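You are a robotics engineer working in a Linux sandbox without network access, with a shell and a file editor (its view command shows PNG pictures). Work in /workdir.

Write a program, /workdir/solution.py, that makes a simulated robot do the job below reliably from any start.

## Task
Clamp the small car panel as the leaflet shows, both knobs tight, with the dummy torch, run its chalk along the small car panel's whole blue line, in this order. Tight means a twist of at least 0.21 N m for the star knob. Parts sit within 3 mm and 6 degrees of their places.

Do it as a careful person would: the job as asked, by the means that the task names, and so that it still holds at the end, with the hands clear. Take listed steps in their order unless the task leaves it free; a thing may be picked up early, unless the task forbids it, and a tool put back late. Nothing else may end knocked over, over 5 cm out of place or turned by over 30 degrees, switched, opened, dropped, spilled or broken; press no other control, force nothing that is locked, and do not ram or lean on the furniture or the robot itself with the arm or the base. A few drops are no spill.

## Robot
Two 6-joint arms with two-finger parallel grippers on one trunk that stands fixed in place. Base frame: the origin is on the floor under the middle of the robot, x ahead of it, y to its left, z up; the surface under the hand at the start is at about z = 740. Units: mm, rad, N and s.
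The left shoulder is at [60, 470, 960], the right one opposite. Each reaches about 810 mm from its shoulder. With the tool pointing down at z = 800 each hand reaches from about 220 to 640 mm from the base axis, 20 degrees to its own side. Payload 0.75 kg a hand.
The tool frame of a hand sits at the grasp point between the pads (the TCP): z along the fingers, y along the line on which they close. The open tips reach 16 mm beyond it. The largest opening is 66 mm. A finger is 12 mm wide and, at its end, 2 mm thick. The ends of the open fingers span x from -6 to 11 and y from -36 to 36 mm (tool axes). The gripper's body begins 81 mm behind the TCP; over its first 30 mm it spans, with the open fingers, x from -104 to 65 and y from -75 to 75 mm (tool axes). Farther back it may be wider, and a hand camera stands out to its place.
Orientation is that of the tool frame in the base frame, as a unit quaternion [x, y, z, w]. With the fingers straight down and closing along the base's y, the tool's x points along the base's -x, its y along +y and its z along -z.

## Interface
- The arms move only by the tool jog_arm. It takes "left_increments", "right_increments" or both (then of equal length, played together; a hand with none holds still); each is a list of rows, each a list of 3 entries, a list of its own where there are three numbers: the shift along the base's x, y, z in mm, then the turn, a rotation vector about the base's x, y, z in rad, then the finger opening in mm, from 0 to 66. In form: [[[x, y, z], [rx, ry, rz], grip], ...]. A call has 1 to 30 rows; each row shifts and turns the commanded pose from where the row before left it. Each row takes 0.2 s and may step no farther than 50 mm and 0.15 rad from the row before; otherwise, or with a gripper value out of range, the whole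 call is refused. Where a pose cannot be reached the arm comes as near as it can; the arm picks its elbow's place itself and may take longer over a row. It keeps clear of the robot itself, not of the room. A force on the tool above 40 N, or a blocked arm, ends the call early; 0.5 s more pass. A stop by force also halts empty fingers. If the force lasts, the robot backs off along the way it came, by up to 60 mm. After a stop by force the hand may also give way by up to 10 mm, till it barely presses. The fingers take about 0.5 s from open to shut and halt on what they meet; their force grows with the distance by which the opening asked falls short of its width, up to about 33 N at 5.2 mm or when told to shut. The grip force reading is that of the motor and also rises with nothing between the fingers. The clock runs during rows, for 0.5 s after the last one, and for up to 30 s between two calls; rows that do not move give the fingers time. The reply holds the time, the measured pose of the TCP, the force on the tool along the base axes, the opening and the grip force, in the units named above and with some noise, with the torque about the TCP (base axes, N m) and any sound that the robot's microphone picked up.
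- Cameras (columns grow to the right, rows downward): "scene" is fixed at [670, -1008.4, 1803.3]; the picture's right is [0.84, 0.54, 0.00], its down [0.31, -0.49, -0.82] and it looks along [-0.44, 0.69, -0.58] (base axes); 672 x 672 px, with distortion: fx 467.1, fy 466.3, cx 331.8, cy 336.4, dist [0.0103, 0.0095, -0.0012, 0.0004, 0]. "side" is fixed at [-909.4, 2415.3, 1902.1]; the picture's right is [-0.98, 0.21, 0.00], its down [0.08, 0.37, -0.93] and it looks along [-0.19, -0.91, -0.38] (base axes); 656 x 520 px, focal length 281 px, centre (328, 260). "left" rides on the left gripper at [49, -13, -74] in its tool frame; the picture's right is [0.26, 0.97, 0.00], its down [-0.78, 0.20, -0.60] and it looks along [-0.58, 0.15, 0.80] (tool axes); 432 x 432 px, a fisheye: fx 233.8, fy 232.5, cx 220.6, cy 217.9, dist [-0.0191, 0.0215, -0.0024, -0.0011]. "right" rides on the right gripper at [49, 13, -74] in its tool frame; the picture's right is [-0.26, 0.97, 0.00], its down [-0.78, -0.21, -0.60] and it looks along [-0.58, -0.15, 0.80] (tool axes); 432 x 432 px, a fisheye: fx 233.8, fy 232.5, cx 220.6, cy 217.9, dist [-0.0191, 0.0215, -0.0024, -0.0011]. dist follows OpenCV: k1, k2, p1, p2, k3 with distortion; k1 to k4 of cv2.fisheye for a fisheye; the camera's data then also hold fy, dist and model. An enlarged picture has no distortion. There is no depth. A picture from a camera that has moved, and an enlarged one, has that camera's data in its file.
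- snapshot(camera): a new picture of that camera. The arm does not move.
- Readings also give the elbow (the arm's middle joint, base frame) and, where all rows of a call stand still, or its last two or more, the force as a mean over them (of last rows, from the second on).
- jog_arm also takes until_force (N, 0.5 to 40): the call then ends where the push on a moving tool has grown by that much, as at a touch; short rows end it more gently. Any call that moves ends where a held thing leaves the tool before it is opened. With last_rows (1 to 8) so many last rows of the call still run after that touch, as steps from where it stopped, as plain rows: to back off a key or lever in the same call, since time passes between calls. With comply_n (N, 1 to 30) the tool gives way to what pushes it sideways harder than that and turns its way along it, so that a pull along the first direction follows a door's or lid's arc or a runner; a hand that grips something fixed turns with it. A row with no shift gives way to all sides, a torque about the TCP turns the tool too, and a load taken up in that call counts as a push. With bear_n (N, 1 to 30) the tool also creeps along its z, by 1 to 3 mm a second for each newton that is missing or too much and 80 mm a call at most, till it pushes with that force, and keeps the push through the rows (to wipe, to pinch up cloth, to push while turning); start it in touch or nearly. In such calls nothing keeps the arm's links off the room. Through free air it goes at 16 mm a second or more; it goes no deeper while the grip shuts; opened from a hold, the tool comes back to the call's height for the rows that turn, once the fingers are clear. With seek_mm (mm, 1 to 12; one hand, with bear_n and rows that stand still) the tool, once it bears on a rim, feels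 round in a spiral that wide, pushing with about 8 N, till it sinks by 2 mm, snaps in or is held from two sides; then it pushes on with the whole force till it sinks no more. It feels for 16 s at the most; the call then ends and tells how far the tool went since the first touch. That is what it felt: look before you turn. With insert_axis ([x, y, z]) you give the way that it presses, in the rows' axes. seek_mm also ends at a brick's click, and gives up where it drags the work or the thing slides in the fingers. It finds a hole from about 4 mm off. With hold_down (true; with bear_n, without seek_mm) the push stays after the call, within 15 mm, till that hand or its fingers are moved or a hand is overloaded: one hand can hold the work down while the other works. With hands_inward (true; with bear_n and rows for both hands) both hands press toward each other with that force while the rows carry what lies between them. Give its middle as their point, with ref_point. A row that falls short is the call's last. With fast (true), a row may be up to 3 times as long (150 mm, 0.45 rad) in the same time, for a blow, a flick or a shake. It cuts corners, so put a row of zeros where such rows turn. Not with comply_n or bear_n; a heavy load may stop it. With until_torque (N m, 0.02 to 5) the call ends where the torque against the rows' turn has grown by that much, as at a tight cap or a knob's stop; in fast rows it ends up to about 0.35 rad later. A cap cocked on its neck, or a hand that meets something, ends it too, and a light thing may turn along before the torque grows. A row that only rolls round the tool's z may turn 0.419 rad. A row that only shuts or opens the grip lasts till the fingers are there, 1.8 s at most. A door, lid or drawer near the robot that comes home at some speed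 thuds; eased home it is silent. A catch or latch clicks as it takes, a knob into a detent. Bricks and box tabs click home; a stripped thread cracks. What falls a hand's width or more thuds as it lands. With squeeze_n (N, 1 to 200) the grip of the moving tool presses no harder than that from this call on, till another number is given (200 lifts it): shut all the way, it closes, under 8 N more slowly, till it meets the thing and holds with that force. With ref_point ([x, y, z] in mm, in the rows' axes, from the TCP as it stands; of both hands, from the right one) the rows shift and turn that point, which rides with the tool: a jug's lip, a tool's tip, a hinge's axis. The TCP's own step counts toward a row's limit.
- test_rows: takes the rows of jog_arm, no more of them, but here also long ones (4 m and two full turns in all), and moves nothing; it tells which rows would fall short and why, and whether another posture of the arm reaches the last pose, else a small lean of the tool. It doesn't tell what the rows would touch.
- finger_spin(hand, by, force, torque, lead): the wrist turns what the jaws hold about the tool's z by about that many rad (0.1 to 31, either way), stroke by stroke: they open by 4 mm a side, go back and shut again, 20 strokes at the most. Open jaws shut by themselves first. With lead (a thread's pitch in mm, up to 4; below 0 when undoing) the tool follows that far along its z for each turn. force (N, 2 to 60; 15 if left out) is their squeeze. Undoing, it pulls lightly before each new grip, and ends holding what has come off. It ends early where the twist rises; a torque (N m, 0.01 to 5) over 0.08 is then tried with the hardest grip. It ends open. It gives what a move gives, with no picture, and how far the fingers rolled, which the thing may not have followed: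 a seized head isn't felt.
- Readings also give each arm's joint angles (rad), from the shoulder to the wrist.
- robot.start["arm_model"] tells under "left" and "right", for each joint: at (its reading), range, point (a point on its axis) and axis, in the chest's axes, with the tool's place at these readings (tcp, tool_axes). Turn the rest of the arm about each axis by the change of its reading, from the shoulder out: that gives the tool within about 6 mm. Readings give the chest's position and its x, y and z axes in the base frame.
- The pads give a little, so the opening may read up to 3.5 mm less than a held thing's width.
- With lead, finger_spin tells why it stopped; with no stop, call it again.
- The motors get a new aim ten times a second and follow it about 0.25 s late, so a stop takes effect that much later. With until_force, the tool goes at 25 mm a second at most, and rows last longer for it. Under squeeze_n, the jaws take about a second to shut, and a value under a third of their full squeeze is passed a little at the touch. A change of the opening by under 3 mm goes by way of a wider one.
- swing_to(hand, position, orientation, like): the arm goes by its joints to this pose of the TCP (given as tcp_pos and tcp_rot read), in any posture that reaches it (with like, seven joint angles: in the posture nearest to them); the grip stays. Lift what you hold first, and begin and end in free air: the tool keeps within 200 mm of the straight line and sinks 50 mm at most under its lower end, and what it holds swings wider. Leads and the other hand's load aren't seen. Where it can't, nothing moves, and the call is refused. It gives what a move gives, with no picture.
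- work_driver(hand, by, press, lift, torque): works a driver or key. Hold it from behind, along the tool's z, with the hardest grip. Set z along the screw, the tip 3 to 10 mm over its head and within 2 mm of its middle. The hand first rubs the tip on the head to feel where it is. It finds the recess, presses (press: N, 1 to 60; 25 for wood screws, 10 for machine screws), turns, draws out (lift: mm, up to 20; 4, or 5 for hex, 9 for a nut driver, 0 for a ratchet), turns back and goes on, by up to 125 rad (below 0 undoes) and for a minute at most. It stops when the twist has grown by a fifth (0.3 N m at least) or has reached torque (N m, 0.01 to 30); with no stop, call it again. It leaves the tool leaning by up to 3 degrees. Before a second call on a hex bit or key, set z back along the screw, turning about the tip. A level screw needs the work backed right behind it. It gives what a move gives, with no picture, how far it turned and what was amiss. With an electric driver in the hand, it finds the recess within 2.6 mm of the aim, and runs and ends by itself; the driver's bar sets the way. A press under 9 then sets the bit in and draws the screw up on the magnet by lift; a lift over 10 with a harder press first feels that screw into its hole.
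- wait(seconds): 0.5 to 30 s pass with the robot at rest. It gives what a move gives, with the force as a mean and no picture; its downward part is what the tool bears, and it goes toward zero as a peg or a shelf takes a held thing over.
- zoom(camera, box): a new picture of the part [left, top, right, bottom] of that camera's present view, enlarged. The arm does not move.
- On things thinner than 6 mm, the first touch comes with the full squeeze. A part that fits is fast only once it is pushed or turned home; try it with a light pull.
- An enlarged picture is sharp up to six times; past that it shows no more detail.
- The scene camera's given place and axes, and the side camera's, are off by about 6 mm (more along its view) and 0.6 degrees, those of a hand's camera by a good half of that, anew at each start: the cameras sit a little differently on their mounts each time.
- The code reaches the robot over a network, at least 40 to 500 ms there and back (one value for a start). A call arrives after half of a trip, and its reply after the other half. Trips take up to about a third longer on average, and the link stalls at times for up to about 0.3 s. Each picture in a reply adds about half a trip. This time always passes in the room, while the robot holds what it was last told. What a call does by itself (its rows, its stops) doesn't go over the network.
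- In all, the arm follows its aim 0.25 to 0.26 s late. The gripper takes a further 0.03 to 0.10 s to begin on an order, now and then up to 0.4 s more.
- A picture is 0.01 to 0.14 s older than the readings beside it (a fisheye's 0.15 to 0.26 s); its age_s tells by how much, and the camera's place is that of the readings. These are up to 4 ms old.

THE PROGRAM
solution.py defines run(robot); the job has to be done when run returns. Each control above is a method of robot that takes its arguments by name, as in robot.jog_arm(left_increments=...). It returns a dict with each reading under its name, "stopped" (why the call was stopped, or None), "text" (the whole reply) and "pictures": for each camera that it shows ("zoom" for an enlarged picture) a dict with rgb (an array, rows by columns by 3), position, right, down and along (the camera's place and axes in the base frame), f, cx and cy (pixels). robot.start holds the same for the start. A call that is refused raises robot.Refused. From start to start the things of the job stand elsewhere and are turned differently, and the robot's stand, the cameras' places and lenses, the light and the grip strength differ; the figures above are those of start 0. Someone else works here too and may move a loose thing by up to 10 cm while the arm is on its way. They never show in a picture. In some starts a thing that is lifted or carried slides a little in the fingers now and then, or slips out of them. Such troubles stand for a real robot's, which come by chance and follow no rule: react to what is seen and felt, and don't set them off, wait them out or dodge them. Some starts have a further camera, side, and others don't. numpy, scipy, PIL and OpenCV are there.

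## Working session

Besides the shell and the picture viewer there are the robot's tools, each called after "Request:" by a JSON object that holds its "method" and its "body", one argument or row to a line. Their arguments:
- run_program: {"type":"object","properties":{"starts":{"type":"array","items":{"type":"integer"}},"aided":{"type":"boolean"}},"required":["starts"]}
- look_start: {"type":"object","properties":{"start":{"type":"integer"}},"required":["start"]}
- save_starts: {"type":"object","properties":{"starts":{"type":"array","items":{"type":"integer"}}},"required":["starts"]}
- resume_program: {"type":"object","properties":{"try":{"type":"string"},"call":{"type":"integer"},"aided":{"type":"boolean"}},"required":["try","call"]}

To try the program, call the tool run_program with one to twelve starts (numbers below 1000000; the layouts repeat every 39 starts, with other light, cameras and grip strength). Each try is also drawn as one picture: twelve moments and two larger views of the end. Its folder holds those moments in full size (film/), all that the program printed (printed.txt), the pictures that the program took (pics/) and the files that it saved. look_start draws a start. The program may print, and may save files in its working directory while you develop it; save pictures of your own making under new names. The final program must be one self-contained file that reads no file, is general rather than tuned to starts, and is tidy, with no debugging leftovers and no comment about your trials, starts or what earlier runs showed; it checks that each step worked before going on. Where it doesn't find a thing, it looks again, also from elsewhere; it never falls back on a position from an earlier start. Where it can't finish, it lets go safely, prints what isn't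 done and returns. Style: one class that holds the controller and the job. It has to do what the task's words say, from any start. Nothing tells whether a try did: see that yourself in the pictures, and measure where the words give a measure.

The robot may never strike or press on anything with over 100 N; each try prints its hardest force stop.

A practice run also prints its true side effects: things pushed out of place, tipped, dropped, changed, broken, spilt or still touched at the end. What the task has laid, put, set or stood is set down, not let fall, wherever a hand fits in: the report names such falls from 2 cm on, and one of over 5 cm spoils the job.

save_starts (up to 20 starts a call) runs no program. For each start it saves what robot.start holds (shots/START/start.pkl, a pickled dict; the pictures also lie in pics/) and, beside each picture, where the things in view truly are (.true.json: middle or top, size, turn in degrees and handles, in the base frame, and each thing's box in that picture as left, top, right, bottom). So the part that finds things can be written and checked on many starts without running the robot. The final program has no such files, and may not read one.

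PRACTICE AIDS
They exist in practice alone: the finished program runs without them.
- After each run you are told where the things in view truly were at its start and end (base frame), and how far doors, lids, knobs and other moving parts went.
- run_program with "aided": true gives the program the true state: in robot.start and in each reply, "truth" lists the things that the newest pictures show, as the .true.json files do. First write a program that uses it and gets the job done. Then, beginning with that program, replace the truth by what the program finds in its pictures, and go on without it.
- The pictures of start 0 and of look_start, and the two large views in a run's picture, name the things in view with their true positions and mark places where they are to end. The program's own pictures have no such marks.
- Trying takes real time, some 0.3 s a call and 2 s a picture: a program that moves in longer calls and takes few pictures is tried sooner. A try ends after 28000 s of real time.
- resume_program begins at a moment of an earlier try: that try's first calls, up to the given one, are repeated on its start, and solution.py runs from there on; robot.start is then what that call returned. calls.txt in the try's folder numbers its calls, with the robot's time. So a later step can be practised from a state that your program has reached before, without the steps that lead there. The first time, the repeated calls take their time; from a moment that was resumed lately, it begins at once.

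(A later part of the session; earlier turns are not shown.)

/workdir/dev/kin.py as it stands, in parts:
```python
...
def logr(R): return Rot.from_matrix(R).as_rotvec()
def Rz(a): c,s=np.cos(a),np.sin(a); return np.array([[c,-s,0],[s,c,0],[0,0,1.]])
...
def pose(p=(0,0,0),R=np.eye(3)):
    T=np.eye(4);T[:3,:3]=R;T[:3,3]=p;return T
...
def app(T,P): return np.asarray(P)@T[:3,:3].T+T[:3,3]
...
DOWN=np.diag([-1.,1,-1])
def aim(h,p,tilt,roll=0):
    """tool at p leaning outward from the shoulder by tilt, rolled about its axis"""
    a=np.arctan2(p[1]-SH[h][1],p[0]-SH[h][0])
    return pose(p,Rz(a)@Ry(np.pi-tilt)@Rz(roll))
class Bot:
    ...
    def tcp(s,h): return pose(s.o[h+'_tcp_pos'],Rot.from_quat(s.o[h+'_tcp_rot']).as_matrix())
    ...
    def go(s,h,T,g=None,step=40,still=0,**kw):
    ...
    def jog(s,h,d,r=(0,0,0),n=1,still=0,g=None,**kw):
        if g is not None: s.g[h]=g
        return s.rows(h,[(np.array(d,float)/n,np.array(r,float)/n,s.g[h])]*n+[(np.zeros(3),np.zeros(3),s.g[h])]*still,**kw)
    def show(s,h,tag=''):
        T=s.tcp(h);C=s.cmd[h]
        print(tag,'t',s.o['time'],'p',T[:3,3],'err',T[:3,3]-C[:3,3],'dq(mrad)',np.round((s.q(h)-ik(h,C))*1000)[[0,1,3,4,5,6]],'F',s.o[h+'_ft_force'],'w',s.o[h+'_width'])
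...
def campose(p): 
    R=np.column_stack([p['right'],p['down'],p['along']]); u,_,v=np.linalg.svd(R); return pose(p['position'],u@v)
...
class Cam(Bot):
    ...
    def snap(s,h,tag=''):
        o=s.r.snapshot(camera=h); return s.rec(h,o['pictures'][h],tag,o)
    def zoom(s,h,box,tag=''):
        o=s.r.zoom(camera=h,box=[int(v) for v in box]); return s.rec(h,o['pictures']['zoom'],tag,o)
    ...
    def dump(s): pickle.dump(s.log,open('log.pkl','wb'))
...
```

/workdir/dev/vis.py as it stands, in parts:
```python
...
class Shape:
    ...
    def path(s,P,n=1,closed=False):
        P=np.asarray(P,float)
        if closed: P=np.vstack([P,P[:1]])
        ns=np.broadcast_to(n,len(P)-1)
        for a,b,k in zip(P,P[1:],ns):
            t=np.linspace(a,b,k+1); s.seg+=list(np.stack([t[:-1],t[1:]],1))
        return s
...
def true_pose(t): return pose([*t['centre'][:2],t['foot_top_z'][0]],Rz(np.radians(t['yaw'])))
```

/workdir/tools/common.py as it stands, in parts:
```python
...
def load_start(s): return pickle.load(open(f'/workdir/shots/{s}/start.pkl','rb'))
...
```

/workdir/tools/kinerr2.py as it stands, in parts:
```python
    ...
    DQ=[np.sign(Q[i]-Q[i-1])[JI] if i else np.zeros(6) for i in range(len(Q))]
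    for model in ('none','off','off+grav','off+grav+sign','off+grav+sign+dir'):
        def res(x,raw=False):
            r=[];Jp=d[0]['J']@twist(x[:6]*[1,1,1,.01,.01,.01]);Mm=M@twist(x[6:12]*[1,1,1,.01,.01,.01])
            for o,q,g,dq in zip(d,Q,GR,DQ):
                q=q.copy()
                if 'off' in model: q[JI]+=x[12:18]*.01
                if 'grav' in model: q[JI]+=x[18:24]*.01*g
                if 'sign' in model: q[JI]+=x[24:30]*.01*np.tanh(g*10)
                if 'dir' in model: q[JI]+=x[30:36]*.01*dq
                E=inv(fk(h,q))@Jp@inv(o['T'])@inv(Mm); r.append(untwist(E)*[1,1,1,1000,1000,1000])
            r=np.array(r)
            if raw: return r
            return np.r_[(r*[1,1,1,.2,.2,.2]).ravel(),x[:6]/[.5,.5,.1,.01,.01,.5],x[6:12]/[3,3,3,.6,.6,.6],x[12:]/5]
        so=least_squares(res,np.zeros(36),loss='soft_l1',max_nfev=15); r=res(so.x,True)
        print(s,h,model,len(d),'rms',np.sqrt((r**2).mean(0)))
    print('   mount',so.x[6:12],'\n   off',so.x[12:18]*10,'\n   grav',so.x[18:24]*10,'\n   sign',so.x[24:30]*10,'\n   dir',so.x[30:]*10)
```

```bash
cd /workdir; cat > tools/kinerr3.py <<'EOF'
import sys; sys.path[:0]=['tools','dev']
from common import *; from models import *
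D=pickle.load(open('tmp/kinerr.pkl','rb'))
np.set_printoptions(precision=1,formatter={'float':lambda v:'%6.1f'%v})
for s,h in ((10,'right'),):
    d=[o for o in D[s] if o['h']==h and o['score']>.55]
    M=inv(fk(h,load_start(s)['arm_model'][h]['at']))@campose(load_start(s)['pictures'][h])
    for o in d:
        Tr=o['cam']@inv(M); Tt=o['J']@inv(o['T'])@inv(M); q=ik(h,Tr)
        w=logr(Tt[:3,:3]@Tr[:3,:3].T)*1000; dp=Tt[:3,3]-Tr[:3,3]
        R5=Tr[:3,:3]@Rz(-SG[h]*q[6])
        print(' '.join('%5.2f'%v for v in q[[0,1,3,4,5,6]]),'base',dp,w,'l5',dp@R5,w@R5,'%.2f'%o['score'], '%.1f'%(np.sqrt(np.trace(o['C'][3:,3:]))*1000))
EOF
python3 tools/kinerr3.py
```

```text
 0.85  0.58  1.35  0.09  0.93 -2.61 base [  -2.0    9.2    7.2] [   5.0  -37.9   -8.8] l5 [  -6.9    8.3   -4.9] [  25.1  -30.2   -0.3] 0.75 1.7
 1.16  0.16  1.91 -0.71  0.66 -1.96 base [ -11.3   15.8    6.9] [  38.3  -31.3   21.5] l5 [ -18.4    5.6   -7.4] [  30.6  -44.3   -4.4] 0.77 3.0
 1.22  0.41  1.26 -0.30  1.18 -2.18 base [  -4.4   12.3    9.8] [  31.3  -46.6  -10.6] l5 [ -13.2    4.8   -8.4] [  39.5  -39.4   12.6] 0.78 3.8
 0.95  0.42  1.24 -0.06  1.25 -1.79 base [   1.3    7.1    8.7] [  13.3  -44.2  -17.5] l5 [  -8.5    2.5   -7.1] [  32.5  -35.0   12.4] 0.79 3.5
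 0.85  0.39  1.26  0.01  1.14 -2.54 base [  -0.0    6.8    8.6] [   7.8  -36.7  -18.6] l5 [  -7.7    4.7   -6.3] [  27.2  -30.4    9.5] 0.75 3.8
 0.94  0.49  1.51  0.26  0.67 -1.87 base [  -1.8    7.6    9.2] [   7.2  -34.3   -3.3] l5 [  -7.2    8.4   -4.9] [  17.0  -28.4  -11.9] 0.80 3.3
 1.01  0.53  1.57 -0.36  0.56 -1.19 base [  -6.4   11.9   10.3] [  27.5  -28.6    9.4] l5 [ -13.5    6.7   -7.8] [  15.8  -37.2   -5.4] 0.80 2.4
 1.14  0.58  1.13 -0.41  1.29 -1.26 base [  -2.9   10.3   10.0] [  32.2  -52.3   -6.4] l5 [ -10.0    1.9  -10.6] [  40.0  -42.4   20.4] 0.78 3.1
 1.10  0.90  0.71 -0.16  1.39 -1.03 base [  -0.6    7.1    9.2] [  14.5  -57.3  -16.8] l5 [  -7.4    2.1   -8.7] [  47.5  -35.3   16.2] 0.80 3.0
 0.75  0.44  1.35  0.28  1.09 -1.18 base [  -0.5    1.5    4.1] [  -5.6  -44.0  -20.4] l5 [  -1.4    2.5   -3.3] [  34.2  -34.7    3.2] 0.72 2.5
 1.12  0.16  1.94 -0.53  0.49 -0.32 base [  -6.5    7.9    9.3] [  33.7  -22.2   17.3] l5 [ -11.4    2.9   -7.2] [  14.8  -40.8   -7.1] 0.83 2.5
 1.18  0.16  1.76 -0.60  0.88 -0.68 base [  -4.1    7.6   12.5] [  41.6  -29.2   13.4] l5 [ -10.3   -2.3  -11.0] [  25.0  -45.8    6.5] 0.79 3.3
 0.79  0.45  1.23  0.18  1.03 -0.95 base [  -0.9    1.7    5.0] [   0.6  -40.1  -20.2] l5 [  -2.4    2.7   -3.9] [  31.1  -32.4    1.9] 0.79 3.1
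 1.09  0.49  1.26 -0.15  1.03 -0.58 base [  -3.1    4.9   10.1] [  31.0  -41.3   -7.3] l5 [  -6.7    3.3   -8.9] [  27.2  -44.2    4.8] 0.78 3.1
 1.06  0.25  1.72 -0.10  0.67 -0.21 base [  -4.2    3.8    7.0] [  28.4  -35.8    4.3] l5 [  -4.9    4.8   -5.9] [  16.5  -41.8   -9.4] 0.79 2.6
 1.03  0.48  1.55 -0.29  0.63  0.12 base [  -7.4    5.9    7.0] [  27.8  -35.6    7.3] l5 [  -6.3    7.0   -7.0] [  20.6  -40.3   -6.8] 0.78 2.1
 0.85  0.64  0.85  0.05  1.33 -0.57 base [  -0.0    1.4    5.3] [   8.7  -43.7  -28.0] l5 [  -2.7    1.2   -4.6] [  34.3  -36.5   16.3] 0.79 3.5
 1.05  0.66  0.84 -0.05  1.41 -0.30 base [  -2.9    3.4    6.4] [  20.5  -47.3  -27.8] l5 [  -3.0    3.9   -6.1] [  36.6  -40.1   22.0] 0.79 3.3
 0.52  0.17  1.96  0.97  0.62 -0.89 base [  -7.7   -1.2   -3.7] [ -21.5  -26.9   -7.8] l5 [   7.5   -4.2    0.2] [  15.6  -26.8  -16.9] 0.76 2.5
 0.94  0.40  1.53 -0.03  0.80  0.59 base [  -8.2    4.4    4.5] [  18.3  -42.8   -4.9] l5 [  -0.8    9.1   -4.9] [  24.6  -39.6   -4.0] 0.81 2.4
 0.97  0.53  1.33 -0.11  0.83  0.35 base [  -7.3    4.8    6.0] [  19.3  -45.1   -7.9] l5 [  -3.1    8.1   -6.1] [  30.3  -39.4   -1.1] 0.78 2.3
 1.01  0.61  0.97 -0.06  1.33  0.42 base [  -5.7    2.7    4.5] [  22.8  -57.3  -20.5] l5 [  -0.4    5.9   -4.9] [  40.9  -48.4   14.4] 0.79 2.8
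 0.82  0.10  2.01  0.71  0.41  0.45 base [  -9.7    2.5    1.9] [   0.3  -31.6   -1.8] l5 [   7.8    6.1   -2.2] [   3.6  -25.3  -18.7] 0.81 2.7
 1.01 -0.12  2.30 -0.54  0.24  0.96 base [ -12.3    6.5    5.4] [  30.5  -15.5   19.9] l5 [  -9.1   10.0   -6.4] [   4.0  -38.6   -8.0] 0.77 2.7
 1.10  0.70  0.71 -0.26  1.48  1.16 base [  -8.2    4.7    7.4] [  23.0  -56.1  -23.2] l5 [  -2.6    7.3   -9.2] [  45.2  -40.4   23.3] 0.80 3.4
 1.10  0.25  2.08 -1.41  0.33  2.96 base [ -18.3   12.0    3.8] [  24.7    1.8   34.4] l5 [ -20.6   -0.9   -8.0] [  19.3  -36.7   -8.6] 0.69 2.2
 0.76  0.38  1.52  0.32  0.94  1.41 base [  -8.6    4.9    2.4] [ -12.6  -48.0  -15.8] l5 [   3.8    9.5   -0.7] [  39.3  -33.9   -4.8] 0.77 3.1
 0.65  0.37  1.59  0.48  0.76  1.33 base [  -9.7    4.9    4.1] [ -17.2  -30.1  -10.1] l5 [   6.1    9.5   -2.5] [  26.8  -22.0   -9.9] 0.77 2.9
 0.81  0.82  0.70  0.15  1.38  1.38 base [  -7.1    6.2    4.0] [  -7.5  -39.6  -30.6] l5 [  -0.3    9.9   -2.5] [  39.4  -26.0   18.1] 0.78 2.7
 0.92  0.45  1.59 -0.14  0.64  1.71 base [ -10.5   10.4    6.6] [  15.9  -37.1    1.7] l5 [  -6.3   13.5   -6.3] [  20.9  -33.7   -7.6] 0.77 2.2
 1.11  0.56  1.29 -0.23  0.89  1.92 base [  -0.8   -4.9   -6.7] [ 114.2    3.6   15.5] l5 [   7.1    0.4    4.4] [ -41.0 -104.8   25.2] 0.63 3.3
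 0.77  0.34  1.45  0.38  1.03  1.99 base [  -7.5    6.2    2.3] [  -8.1  -41.1  -21.4] l5 [   2.2    9.8    0.7] [  33.8  -32.7    0.0] 0.80 4.6
 1.19  0.70  0.71 -0.25  1.47  2.01 base [ -10.1    9.2    6.1] [  24.9  -49.3  -22.7] l5 [  -6.5   11.1   -7.6] [  42.2  -36.1   21.9] 0.83 4.0
 0.70  0.71  1.27  0.61  0.85  2.07 base [  -6.3    6.1    2.9] [ -18.4  -31.5   -9.1] l5 [   3.5    8.5    1.1] [  28.3  -22.6  -10.2] 0.78 1.8
 0.86  0.40  1.54  0.14  0.79  2.18 base [  -8.7    9.7    5.9] [   7.2  -38.5  -10.0] l5 [  -2.5   13.6   -3.4] [  23.2  -32.9   -3.8] 0.76 3.4
 0.70  0.44  1.28  0.32  1.24  2.77 base [  -2.2    4.8    3.7] [  -9.2  -38.7  -27.7] l5 [  -1.5    6.1   -1.7] [  33.7  -32.5   12.5] 0.75 4.0
```

```bash
cd /workdir; python3 - <<'EOF'
import re
s=open('tools/kinerr2.py').read()
s=s.replace("o['score']>.55","o['score']>.66").replace("('none','off','off+grav','off+grav+sign','off+grav+sign+dir')","('off','off+grav','off+grav+sign+dir','off+grav+sign+dir+free')")
s=s.replace("x[:6]/[.5,.5,.1,.01,.01,.5]","x[:6]/([20,20,20,2,2,2] if 'free' in model else [.5,.5,.1,.01,.01,.5])").replace("'rms',np.sqrt((r**2).mean(0))","'mad',np.median(abs(r),0)*1.48,'p90',np.percentile(abs(r),90,axis=0)").replace("print('   mount'","print('   jig',so.x[:6],'mount'").replace("'\\n   ","'")
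open('tools/kinerr2.py','w').write(s)
EOF
python3 tools/kinerr2.py
```

```text
0 left off 34 mad [1.51 0.84 0.93 3.3  7.1  2.58] p90 [ 2.76  2.05  1.85  8.02 10.84  3.63]
0 left off+grav 34 mad [1.65 0.81 0.87 3.98 6.85 2.64] p90 [ 2.5   2.14  1.55  7.78 12.09  3.31]
0 left off+grav+sign+dir 34 mad [1.45 0.74 0.81 4.21 6.4  2.5 ] p90 [ 2.5   2.18  1.54  8.61 11.85  3.61]
0 left off+grav+sign+dir+free 34 mad [1.77 0.82 0.77 3.65 7.01 2.2 ] p90 [ 2.24  1.55  1.34  9.26 11.01  3.7 ]
   jig [ -0.8  -11.4   -2.64  -0.55   0.73   0.34] mount [-1.99 -0.87  1.51  0.37 -0.74 -0.25] off [ -4.14   3.23  -3.96  11.09  57.53 -46.43] grav [-0.   -0.65 17.99  6.44 -3.6  -0.66] sign [ 0.    3.23 -3.95  0.38  1.79 -0.17] dir [ 0.12 -0.58 -0.86 -0.86  0.09 -0.28]
0 right off 36 mad [0.85 0.45 0.46 3.21 5.   2.56] p90 [1.1  0.98 1.24 4.37 6.66 4.41]
0 right off+grav 36 mad [0.85 0.4  0.51 3.34 5.45 2.44] p90 [0.99 0.91 1.25 4.69 6.52 3.82]
0 right off+grav+sign+dir 36 mad [0.79 0.41 0.46 3.01 5.21 2.48] p90 [1.   0.8  1.2  4.73 6.83 4.06]
0 right off+grav+sign+dir+free 36 mad [0.59 0.44 0.44 2.68 3.56 1.66] p90 [0.96 0.75 1.05 3.43 6.58 3.8 ]
   jig [ 0.3   7.71 10.63  0.45  0.57  0.46] mount [ 0.37  4.3   0.35 -0.64  0.3   0.13] off [ -4.82  -5.91  -6.13   8.08  -2.85 -55.24] grav [ 0.    2.56  3.06 -6.99 -6.08 -1.62] sign [-0.   -5.91 -6.09  0.2   2.09  0.5 ] dir [ 0.17  0.32  0.08 -0.84 -0.03 -0.85]
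10 left off 30 mad [1.08 0.92 1.03 5.34 6.03 2.27] p90 [2.6  1.75 1.77 7.63 9.71 3.38]
10 left off+grav 30 mad [1.2  0.86 1.02 4.17 5.97 1.73] p90 [2.37 1.71 1.83 8.06 9.31 3.07]
10 left off+grav+sign+dir 30 mad [1.04 0.8  0.97 4.48 5.74 1.54] p90 [2.4  1.75 1.94 8.27 9.56 2.55]
10 left off+grav+sign+dir+free 30 mad [0.96 0.53 0.94 3.35 4.44 1.32] p90 [1.86 2.08 1.75 9.75 9.33 1.87]
   jig [ 2.07 -4.04 -6.78 -1.33  0.7  -0.02] mount [-1.92  1.27 -7.78  0.37 -0.1   0.01] off [-18.1    8.86  -3.12  58.99  -7.12 -14.98] grav [ -0.    -5.    24.75 -13.    -5.71   7.33] sign [-0.    8.61 -3.02  4.45 -0.34 -0.56] dir [-0.07 -0.17 -0.45 -0.39 -0.63 -0.42]
10 right off 35 mad [0.79 0.92 0.79 3.18 4.01 2.61] p90 [1.73 1.65 1.45 4.02 6.81 4.75]
10 right off+grav 35 mad [0.8  0.82 0.77 3.73 5.22 1.42] p90 [1.55 1.53 1.4  3.87 7.39 2.87]
10 right off+grav+sign+dir 35 mad [0.65 0.78 0.83 2.93 4.22 1.85] p90 [1.51 1.25 1.11 5.41 6.62 3.31]
10 right off+grav+sign+dir+free 35 mad [0.7  0.58 0.82 2.7  3.44 1.44] p90 [1.14 1.25 1.07 4.66 6.4  2.98]
   jig [ 5.5   5.73 -5.5  -0.31 -1.11  0.26] mount [-3.35 -1.28 -2.54 -0.31 -0.    0.1 ] off [ 14.98  -1.38   3.67 -47.59 -26.33  37.37] grav [ -0.     4.83 -14.22  10.64   7.19  -3.54] sign [ 0.   -1.38  3.76 -0.6  -2.77  0.26] dir [ 0.58 -0.4  -1.44 -2.04 -1.13 -0.19]
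6 left off 34 mad [1.09 1.   1.13 6.01 5.29 2.8 ] p90 [1.99 1.57 1.64 7.54 8.72 4.46]
6 left off+grav 34 mad [0.97 1.03 0.97 6.14 5.96 2.04] p90 [1.78 1.71 1.62 7.82 9.95 4.4 ]
6 left off+grav+sign+dir 34 mad [0.97 0.81 1.29 6.9  5.7  1.99] p90 [ 1.95  1.67  1.62  7.84 10.62  3.64]
6 left off+grav+sign+dir+free 34 mad [0.7  1.04 0.89 4.93 4.9  1.96] p90 [1.5  1.61 1.55 5.66 8.41 3.62]
   jig [-1.91  0.73  0.35 -0.93 -0.02 -0.07] mount [-0.54  3.98  2.29  0.54 -0.02  0.04] off [  2.18   0.88  -0.33  -9.52  -8.8  -33.57] grav [ 0.    1.07  4.83 -7.75  0.07 -2.73] sign [-0.    0.78 -1.34  2.77 -0.56  1.76] dir [ 0.24  0.36 -0.11 -0.79  0.27 -0.02]
6 right off 36 mad [1.14 1.04 0.78 4.01 3.78 2.1 ] p90 [1.81 1.77 1.3  5.85 5.77 3.27]
6 right off+grav 36 mad [1.15 1.03 0.76 3.98 4.37 2.23] p90 [1.77 1.74 1.26 5.82 5.58 3.3 ]
6 right off+grav+sign+dir 36 mad [1.14 0.98 0.79 4.31 3.92 1.8 ] p90 [1.89 1.62 1.26 5.01 5.34 2.96]
6 right off+grav+sign+dir+free 36 mad [0.66 0.69 0.51 3.08 3.75 1.65] p90 [1.19 1.07 1.08 5.35 4.31 2.99]
   jig [ 0.48 -3.67  3.86 -0.82  0.82 -0.28] mount [-1.73  1.04 -2.63 -0.72  0.06  0.03] off [  5.67  -2.48   3.72 -14.15  -0.1  -37.49] grav [-0.    0.65 -3.95 -2.67 -6.57 -2.14] sign [ 0.   -2.48  3.64 -0.26  3.21  1.04] dir [ 0.31  0.15 -0.53 -1.07 -0.52 -0.05]
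```

```bash
cd /workdir; cat > solution.py <<'EOF'
import sys; sys.path.insert(0,'/workdir/dev')
from vis import *
def run(robot):
    sys.stdout=open('log.txt','w',buffering=1)
    b=Cam(robot); h='left'
    def T_(name,xy,o=None):
        o=o or robot.snapshot(camera='scene')
        t=min([t for t in o['truth'] if name in t['name']],key=lambda t:np.hypot(t['centre'][0]-xy[0],t['centre'][1]-xy[1])); print('   ',t); return true_pose(t)
    b.go('right',aim('right',np.array([300,-420,900.]),0))
    b.go('left',aim('left',np.array([330,130,900.]),0))
    for hh in ('left','right'):
        for g in (66,50,34,20,10,66):
            b.jog(hh,(0,0,0),g=g,n=5); b.snap(hh,'fing'); b.zoom(hh,[130,110,310,290],'fing')
    hh='right'
    b.go(hh,aim(hh,np.array([300,-420,790.]),0),g=30,still=2); b.show(hh)
    o=b.jog(hh,(0,0,-60),n=12,until_force=6); b.show(hh,'touch'); print(o['text'])
    b.cmd[hh]=b.tcp(hh)
    for i in range(4): b.jog(hh,(0,0,-4),still=2); b.show(hh,'press')
    b.jog(hh,(0,0,150),n=5)
    R=T_('rail',(408,318))
    G=R@pose((0,0,17),Rz(np.pi/2)@DOWN)
    b.go(h,pose((0,0,100))@G,g=50); b.go(h,G,still=2); b.show(h,'at rail')
    o=b.jog(h,(0,0,0),g=0,n=5); b.show(h,'shut'); print(o['left_grasp_force']); T_('rail',(408,318))
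    b.jog(h,(0,0,80),n=8,still=3); b.show(h,'up'); T_('rail',(408,318)); b.snap(h,'rail')
    b.jog(h,(0,0,-80),n=8,still=2); b.show(h,'down'); b.jog(h,(0,0,0),g=50,n=3)
    for dy in (30,55):
        R=T_('rail',(408,318));G=R@pose((0,dy,17),Rz(np.pi/2)@DOWN)
        b.go(h,pose((0,0,40))@G); b.go(h,G,still=2); b.show(h,'at rail')
        o=b.jog(h,(0,0,0),g=0,n=5); b.show(h,'shut')
        b.jog(h,(0,0,40),n=8,still=3); b.show(h,'up'); T_('rail',(408,318)); b.snap(h,'rail')
        b.r.wait(seconds=10);T_('rail',(408,318))
        b.jog(h,(0,0,-40),n=8,still=2); b.show(h,'down'); b.jog(h,(0,0,0),g=50,n=3)
    b.jog(h,(0,0,120),n=4,g=66)
    J=T_('trim jig',(0,0)); P=app(J,[-102,47,62.])
    G=aim(h,P,0.4,1.2)
    b.go(h,pose((0,0,80))@G); b.go(h,G,still=2); b.show(h,'at stud')
    b.jog(h,(0,0,0),g=0,n=5); b.show(h,'shut')
    for i in range(8):
        o=b.jog(h,(-10,0,0),n=2,still=1); b.show(h,'pull')
        if o['stopped']: break
    T_('trim jig',(0,0))
    b.jog(h,(0,0,0),g=66,n=3); b.jog(h,(0,0,100),n=4)
    b.dump()
EOF
```

```text
(no output)
```

Request:
{"method": "run_program", "body": {
  "starts": [0],
  "aided": true
}}

```text
start 0: the program ran to its end; ended at 126 s after 93 calls; force stops 3, the hardest at 47 N; side effects: none; picture: runs/008_start0/film.png
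truly, at the start (base frame, mm): trim jig middle [505.0, -5.0, 777.0], turned -94.0 degrees; jig rail middle [409.0, 393.0, 756.0], turned -90.0 degrees; locating pin middle [411.0, 263.0, 763.0], turned 70.0 degrees; jig rail middle [408.0, 318.0, 756.0], turned -90.0 degrees; locating pin middle [335.0, 198.0, 763.0], turned -71.0 degrees; small car panel middle [556.0, 322.0, 771.0], turned -90.0 degrees; jig strap middle [396.0, -266.0, 751.0], turned 17.0 degrees; jig strap middle [315.0, 37.0, 746.0], turned 146.0 degrees; thrust collar middle [313.0, -321.0, 744.0], turned 66.0 degrees; thrust collar middle [511.0, -417.0, 744.0], turned -10.0 degrees; star knob middle [519.0, -294.0, 756.0], turned -26.0 degrees; star knob middle [582.0, -387.0, 752.0], turned 77.0 degrees; dummy torch middle [581.0, -318.0, 810.0], turned -90.0 degrees; blue clamp tray middle [497.0, -277.0, 772.0], turned -90.0 degrees; blue panel tray middle [456.0, 322.0, 749.0], turned -90.0 degrees
truly, at the end (base frame, mm): trim jig middle [505.0, -5.0, 777.0], turned -94.0 degrees; jig rail middle [409.0, 393.0, 756.0], turned -90.0 degrees; locating pin middle [411.0, 263.0, 763.0], turned 70.0 degrees; jig rail middle [400.0, 338.0, 756.0], turned -96.0 degrees; locating pin middle [335.0, 198.0, 763.0], turned -71.0 degrees; small car panel middle [556.0, 322.0, 771.0], turned -90.0 degrees; jig strap middle [396.0, -266.0, 751.0], turned 17.0 degrees; jig strap middle [315.0, 37.0, 746.0], turned 146.0 degrees; thrust collar middle [313.0, -321.0, 744.0], turned 66.0 degrees; thrust collar middle [511.0, -417.0, 744.0], turned -10.0 degrees; star knob middle [519.0, -294.0, 756.0], turned -26.0 degrees; star knob middle [582.0, -387.0, 752.0], turned 77.0 degrees; dummy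 torch middle [581.0, -318.0, 810.0], turned -90.0 degrees; blue panel tray middle [456.0, 322.0, 749.0], turned -90.0 degrees; blue clamp tray middle [497.0, -277.0, 772.0], turned -90.0 degrees; black hose middle [408.0, -645.0, 744.0]
```

```bash
cd /workdir; grep -v -e '^left_' -e '^chest' -e elbow runs/008_start0/log.txt | sed "s/'size': [^y]*//"
```

```text
 t 33.8 p [ 299.9 -420.   794. ] err [-0.1  0.   4. ] dq(mrad) [-13. -20.   5.  31.   8. -37.] F [0.6, 0.8, 1.6] w 30.4
STOP stopped in row 10 (right hand): the force on the tool changed by as much as was asked; the commanded pose now lies on the row's line, as far along as the tool got
touch t 36.5 p [ 299.5 -420.2  757.7] err [0. 0. 0.] dq(mrad) [ 1.  0.  0. -6.  2.  4.] F [0.8, 1.2, 0.1] w 29.9
time: 36.5
right_tcp_pos: [299.5, -420.2, 757.7]
right_tcp_rot: [-0.103, 0.995, 0.007, 0.003]
right_ft_force: [0.8, 1.2, 0.1]
right_ft_torque: [0.03, -0.05, 0.05]
right_width: 29.9
right_grasp_force: 0.1
right_joint angles: [0.195, 0.25, 0.0, 2.512, 0.031, 0.375, -0.042]
right joints allow a turn about the tool's z of: [3.142, -2.967]
stopped in row 10 (right hand): the force on the tool changed by as much as was asked; the commanded pose now lies on the row's line, as far along as the tool got
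press t 37.9 p [ 299.6 -420.3  757.6] err [ 0.1 -0.1  3.9] dq(mrad) [  1. -16.   1.  -8.  17.  10.] F [-4.2, -1.7, 18.0] w 29.8
STOP stopped in row 3 (right hand): the force on the tool passed its limit at 41 N (the readings are from after the stop); the commanded pose is now the measured one
press t 39.5 p [ 299.5 -420.3  757.7] err [0. 0. 0.] dq(mrad) [-0.  0.  0. -1.  2.  2.] F [0.5, 0.5, 3.4] w 29.8
press t 40.8 p [ 299.6 -420.3  757.6] err [0.1 0.  3.9] dq(mrad) [ -0. -16.   1.  -3.  17.   4.] F [-5.0, -2.6, 24.3] w 30.2
STOP stopped in row 3 (right hand): the force on the tool passed its limit at 40 N (the readings are from after the stop); the commanded pose is now the measured one
press t 42.5 p [ 299.5 -420.3  757.7] err [0. 0. 0.] dq(mrad) [-0.  0.  0. -1.  1.  2.] F [0.2, 0.1, 2.6] w 29.9
    {'name': 'jig rail', 'centre': [408.0, 318.0, 756.0], yaw': -90.0, 'tilt': 0, 'foot_top_z': [745.0, 767.0]}
at rail t 48.1 p [405.6 318.1 767.1] err [-2.4  0.1  5.1] dq(mrad) [ -9. -20.  14.  35.   2. -42.] F [-0.1, -0.9, 1.8] w 50.1
shut t 50.0 p [405.3 317.  767.1] err [-2.7 -1.   5.1] dq(mrad) [ -7. -20.  14.  38.   0. -44.] F [0.5, -1.7, 5.6] w 29.6
32.9
    {'name': 'jig rail', 'centre': [408.0, 321.0, 756.0], yaw': -91.0, 'tilt': 0, 'foot_top_z': [745.0, 767.0]}
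STOP stopped in row 11 (left hand): the held thing left the tool; the commanded pose is now the measured one
up t 53.2 p [398.9 320.2 835.3] err [0. 0. 0.] dq(mrad) [-2.  1. -2.  2.  2. -4.] F [-0.3, 0.6, 0.7] w 0.0
    {'name': 'jig rail', 'centre': [399.0, 327.0, 756.0], yaw': -94.0, 'tilt': 0, 'foot_top_z': [745.0, 767.0]}
STOP stopped in row 10 (left hand): the force on the tool passed its limit at 47 N (the readings are from after the stop); the commanded pose is now the measured one
down t 56.1 p [402.5 316.4 781.6] err [0. 0. 0.] dq(mrad) [-0. -1. -1.  2.  0. -2.] F [0.6, -0.4, 2.1] w 14.0
    {'name': 'jig rail', 'centre': [399.0, 327.0, 756.0], yaw': -94.0, 'tilt': 0, 'foot_top_z': [745.0, 767.0]}
at rail t 60.4 p [430.4 324.5 763.4] err [ 1.47 -0.41  1.4 ] dq(mrad) [-1. -4. -2.  2. -1. -1.] F [0.6, -0.8, 1.9] w 50.2
shut t 62.3 p [430.5 324.1 763.4] err [ 1.57 -0.81  1.4 ] dq(mrad) [-1. -2. -2.  3. -3. -1.] F [-0.9, -1.9, 3.9] w 30.2
up t 65.2 p [423.9 327.6 791.2] err [ -5.03   2.69 -10.8 ] dq(mrad) [-1. 24.  7. -0. -7. -1.] F [1.7, -1.3, -5.4] w 29.5
    {'name': 'jig rail', 'centre': [392.0, 334.0, 784.0], yaw': -95.0, 'tilt': 1, 'foot_top_z': [772.0, 797.0]}
    {'name': 'jig rail', 'centre': [393.0, 334.0, 786.0], yaw': -95.0, 'tilt': 1, 'foot_top_z': [775.0, 798.0]}
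down t 79.3 p [429.8 325.7 764.5] err [0.87 0.79 2.5 ] dq(mrad) [-3. -6. -2. -2.  6. -1.] F [0.5, -1.0, 1.1] w 29.5
    {'name': 'jig rail', 'centre': [398.0, 333.0, 756.0], yaw': -95.0, 'tilt': 0, 'foot_top_z': [745.0, 767.0]}
at rail t 83.3 p [452.1 327.9 762.7] err [-0.69 -0.31  0.7 ] dq(mrad) [ 3. -2.  0. -3.  3. -1.] F [-2.3, -0.1, 1.3] w 49.5
shut t 85.2 p [451.6 327.6 762.3] err [-1.19 -0.61  0.3 ] dq(mrad) [ 1.  0. -2.  3.  9. -1.] F [-2.2, 0.3, 1.8] w 29.5
up t 88.1 p [447.1 330.2 789.1] err [ -5.69   1.99 -12.9 ] dq(mrad) [ 1. 28.  6. -2. -3. -1.] F [0.7, -0.5, -6.3] w 29.5
    {'name': 'jig rail', 'centre': [393.0, 340.0, 783.0], yaw': -96.0, 'tilt': 0, 'foot_top_z': [772.0, 794.0]}
    {'name': 'jig rail', 'centre': [395.0, 340.0, 784.0], yaw': -96.0, 'tilt': 1, 'foot_top_z': [773.0, 796.0]}
down t 102.2 p [454.1 328.2 762.8] err [ 1.31 -0.01  0.8 ] dq(mrad) [-0.  0. -4.  0.  2. -1.] F [-0.2, -0.9, 3.6] w 29.5
    {'name': 'trim jig', 'centre': [505.0, -5.0, 777.0], yaw': -94.0, 'tilt': 0, 'foot_top_z': [740.0, 813.0]}
at stud t 110.4 p [561.   96.8 800.9] err [ 2.    3.33 -1.1 ] dq(mrad) [-12.   8. -14.  26.  21. -25.] F [0.0, -0.2, 1.8] w 65.7
shut t 112.5 p [562.2 100.5 798.7] err [ 3.2   7.03 -3.3 ] dq(mrad) [-18.  10. -11.  28.  19. -32.] F [-2.0, 2.5, 0.9] w 0.0
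pull t 113.8 p [553.3 106.5 783.8] err [  4.3   13.03 -18.2 ] dq(mrad) [-28.  38. -18.  29.  21. -40.] F [6.7, -2.9, -1.2] w 0.0
pull t 115.0 p [538.5 100.8 782.7] err [ -0.5    7.33 -19.3 ] dq(mrad) [-16.  38. -17.  32.  22. -44.] F [6.0, -5.5, -2.5] w 0.0
pull t 116.3 p [529.5 101.1 782.8] err [  0.5    7.63 -19.2 ] dq(mrad) [-18.  40. -20.  35.  22. -44.] F [7.0, -4.4, -2.9] w 0.0
pull t 117.5 p [519.5 100.7 783.6] err [  0.5    7.23 -18.4 ] dq(mrad) [-18.  39. -21.  36.  23. -44.] F [4.8, -4.2, -2.1] w 0.0
pull t 118.8 p [509.9 101.1 783.8] err [  0.9    7.63 -18.2 ] dq(mrad) [-20.  39. -18.  38.  20. -47.] F [5.5, -4.4, -2.8] w 0.0
pull t 120.1 p [500.5 101.1 785. ] err [  1.5    7.63 -17.  ] dq(mrad) [-19.  36. -18.  38.  19. -49.] F [4.8, -4.0, -2.0] w 0.0
pull t 121.4 p [490.6 101.2 784.7] err [  1.6    7.73 -17.3 ] dq(mrad) [-20.  37. -16.  40.  17. -51.] F [4.8, -5.0, -1.6] w 0.0
pull t 122.7 p [480.6 101.5 786.4] err [  1.6    8.03 -15.6 ] dq(mrad) [-20.  33. -14.  42.  17. -55.] F [4.0, -3.4, -3.7] w 0.0
    {'name': 'trim jig', 'centre': [505.0, -5.0, 777.0], yaw': -94.0, 'tilt': 0, 'foot_top_z': [740.0, 813.0]}
```

```bash
cd /workdir; ls; ls dev tools runs shots; wc -l dev/*.py tools/*.py; cat dev/kin.py
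```

```text
dev
pics
runs
shots
solution.py
start0
tmp
tools
dev:
__pycache__
kin.py
models.py
vis.py

runs:
002_start0
003_start0
004_start0
005_start0
005_start10
005_start6
006_start0
007_start0
008_start0

shots:
0
1
10
11
12
13
14
15
16
17
18
19
2
3
4
5
6
7
8
9

tools:
common.py
fitjig.py
fitparts.py
kinerr1.py
kinerr2.py
kinerr3.py
ls_truth.py
   91 dev/kin.py
   57 dev/models.py
  155 dev/vis.py
   26 tools/common.py
   22 tools/fitjig.py
   25 tools/fitparts.py
   12 tools/kinerr1.py
   34 tools/kinerr2.py
   12 tools/kinerr3.py
   16 tools/ls_truth.py
  450 total
import numpy as np
from scipy.spatial.transform import Rotation as Rot
np.set_printoptions(precision=2,suppress=True,linewidth=200)
def rv(v): return Rot.from_rotvec(np.asarray(v,float)).as_matrix()
def logr(R): return Rot.from_matrix(R).as_rotvec()
def Rz(a): c,s=np.cos(a),np.sin(a); return np.array([[c,-s,0],[s,c,0],[0,0,1.]])
def Ry(a): c,s=np.cos(a),np.sin(a); return np.array([[c,0,s],[0,1.,0],[-s,0,c]])
def Rx(a): c,s=np.cos(a),np.sin(a); return np.array([[1.,0,0],[0,c,-s],[0,s,c]])
def pose(p=(0,0,0),R=np.eye(3)):
    T=np.eye(4);T[:3,:3]=R;T[:3,3]=p;return T
def inv(T): return pose(-T[:3,:3].T@T[:3,3],T[:3,:3].T)
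def app(T,P): return np.asarray(P)@T[:3,:3].T+T[:3,3]
L1,L2,L3,OFF=305.85,300.0,199.7,0.196
SH={'left':np.array([60,470,960.]),'right':np.array([60,-470,960.])}
SG={'left':-1,'right':1}
def fk(h,q):
    s=SG[h]; A=Rz(s*q[0])
    e=SH[h]+A@Ry(q[1]+OFF)[:,2]*L1
    F=A@Ry(q[1]+q[3]); w=e+F[:,2]*L2
    R=F@Rz(s*q[4])@Ry(q[5])@Rz(s*q[6])
    return pose(w+R[:,2]*L3,R)
def ik(h,T):
    s=SG[h]; w=T[:3,3]-T[:3,2]*L3-SH[h]; d=np.linalg.norm(w)
    if d>L1+L2: return None
    a=np.arctan2(w[1],w[0]); bend=np.arccos((d*d-L1*L1-L2*L2)/(2*L1*L2))
    up=np.arctan2(np.hypot(w[0],w[1]),w[2])-np.arctan2(L2*np.sin(bend),L1+L2*np.cos(bend))
    M=(Rz(a)@Ry(up+bend)).T@T[:3,:3]
    return np.array([s*a,up-OFF,0,bend+OFF,s*np.arctan2(M[1,2],M[0,2]),np.arccos(np.clip(M[2,2],-1,1)),s*np.arctan2(M[2,1],-M[2,0])])
DOWN=np.diag([-1.,1,-1])
def aim(h,p,tilt,roll=0):
    """tool at p leaning outward from the shoulder by tilt, rolled about its axis"""
    a=np.arctan2(p[1]-SH[h][1],p[0]-SH[h][0])
    return pose(p,Rz(a)@Ry(np.pi-tilt)@Rz(roll))
class Bot:
    def __init__(s,robot):
        s.r=robot; s.o=dict(robot.start); s.g={h:66 for h in SH}; s.cmd={h:s.tcp(h) for h in SH}
    def tcp(s,h): return pose(s.o[h+'_tcp_pos'],Rot.from_quat(s.o[h+'_tcp_rot']).as_matrix())
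    def q(s,h): return np.array(s.o[h+'_joint angles'])
    def rows(s,h,rows,**kw):
        for i in range(0,len(rows),30):
            o=s.r.jog_arm(**{h+'_increments':[[list(map(float,a)),list(map(float,b)),float(g)] for a,b,g in rows[i:i+30]]},**kw); s.o.update(o)
            for a,b,g in rows[i:i+30]: s.cmd[h]=pose(s.cmd[h][:3,3]+a,rv(b)@s.cmd[h][:3,:3])
            if o['stopped']: print('STOP',o['stopped']); s.cmd[h]=s.tcp(h); break
        return o
    def go(s,h,T,g=None,step=40,still=0,**kw):
        if g is not None: s.g[h]=g
        q0=ik(h,s.cmd[h]); q1=ik(h,T)
        assert q1 is not None
        n=1
        while True:
            Ts=[s.cmd[h]]+[fk(h,q0+(q1-q0)*k/n) for k in range(1,n+1)]
            rows=[(b[:3,3]-a[:3,3],logr(b[:3,:3]@a[:3,:3].T),s.g[h]) for a,b in zip(Ts,Ts[1:])]
            if all(np.linalg.norm(a)<step and np.linalg.norm(b)<0.145 for a,b,_ in rows): break
            n+=1
        return s.rows(h,rows+[(np.zeros(3),np.zeros(3),s.g[h])]*still,**kw)
    def jog(s,h,d,r=(0,0,0),n=1,still=0,g=None,**kw):
        if g is not None: s.g[h]=g
        return s.rows(h,[(np.array(d,float)/n,np.array(r,float)/n,s.g[h])]*n+[(np.zeros(3),np.zeros(3),s.g[h])]*still,**kw)
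    def show(s,h,tag=''):
        T=s.tcp(h);C=s.cmd[h]
        print(tag,'t',s.o['time'],'p',T[:3,3],'err',T[:3,3]-C[:3,3],'dq(mrad)',np.round((s.q(h)-ik(h,C))*1000)[[0,1,3,4,5,6]],'F',s.o[h+'_ft_force'],'w',s.o[h+'_width'])
import pickle
def campose(p): 
    R=np.column_stack([p['right'],p['down'],p['along']]); u,_,v=np.linalg.svd(R); return pose(p['position'],u@v)
def project(p,P):
    P=np.asarray(P,float)
    if p.get('model')=='fisheye':
        r=np.hypot(P[...,0],P[...,1])+1e-9; t=np.arctan2(r,P[...,2]); k=p['dist']; t2=t*t
        s=t*(1+t2*(k[0]+t2*(k[1]+t2*(k[2]+t2*k[3]))))/r
    else: s=1/np.maximum(P[...,2],1e-3)
    return np.stack([p['cx']+p['f']*s*P[...,0],p['cy']+p.get('fy',p['f'])*s*P[...,1]],-1)
class Cam(Bot):
    def __init__(s,robot):
        super().__init__(robot); s.log=[]
        s.lens={h:robot.start['pictures'][h] for h in SH}
        s.mount={h:inv(fk(h,robot.start['arm_model'][h]['at']))@campose(s.lens[h]) for h in SH}
    def rec(s,h,p,tag,o):
        p=dict(p); p.update(hand=h,tag=tag,tcp=s.tcp(h),q=s.q(h),cmd=s.cmd[h],width=s.o[h+'_width'],truth=o.get('truth')); s.log.append(p); return p
    def snap(s,h,tag=''):
        o=s.r.snapshot(camera=h); return s.rec(h,o['pictures'][h],tag,o)
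    def zoom(s,h,box,tag=''):
        o=s.r.zoom(camera=h,box=[int(v) for v in box]); return s.rec(h,o['pictures']['zoom'],tag,o)
    def zoom_at(s,h,P,half,tag=''):
        u=project(s.lens[h],app(inv(s.tcp(h)@s.mount[h]),P)); u=np.clip(u,half,432-half)
        return s.zoom(h,[u[0]-half,u[1]-half,u[0]+half,u[1]+half],tag)
    def dump(s): pickle.dump(s.log,open('log.pkl','wb'))
    def view(s,h,P,dist,tilt,roll,ray=(0,-0.45,0.9),side=0):
        ray=np.array(ray)/np.linalg.norm(ray); c=app(s.mount[h],ray*dist); p=np.array(P,float)
        for i in range(5):
            T=aim(h,p,tilt,0); R=T[:3,:3]@Rx(side)@Rz(roll); p=P-R@c
        return pose(p,R)
```

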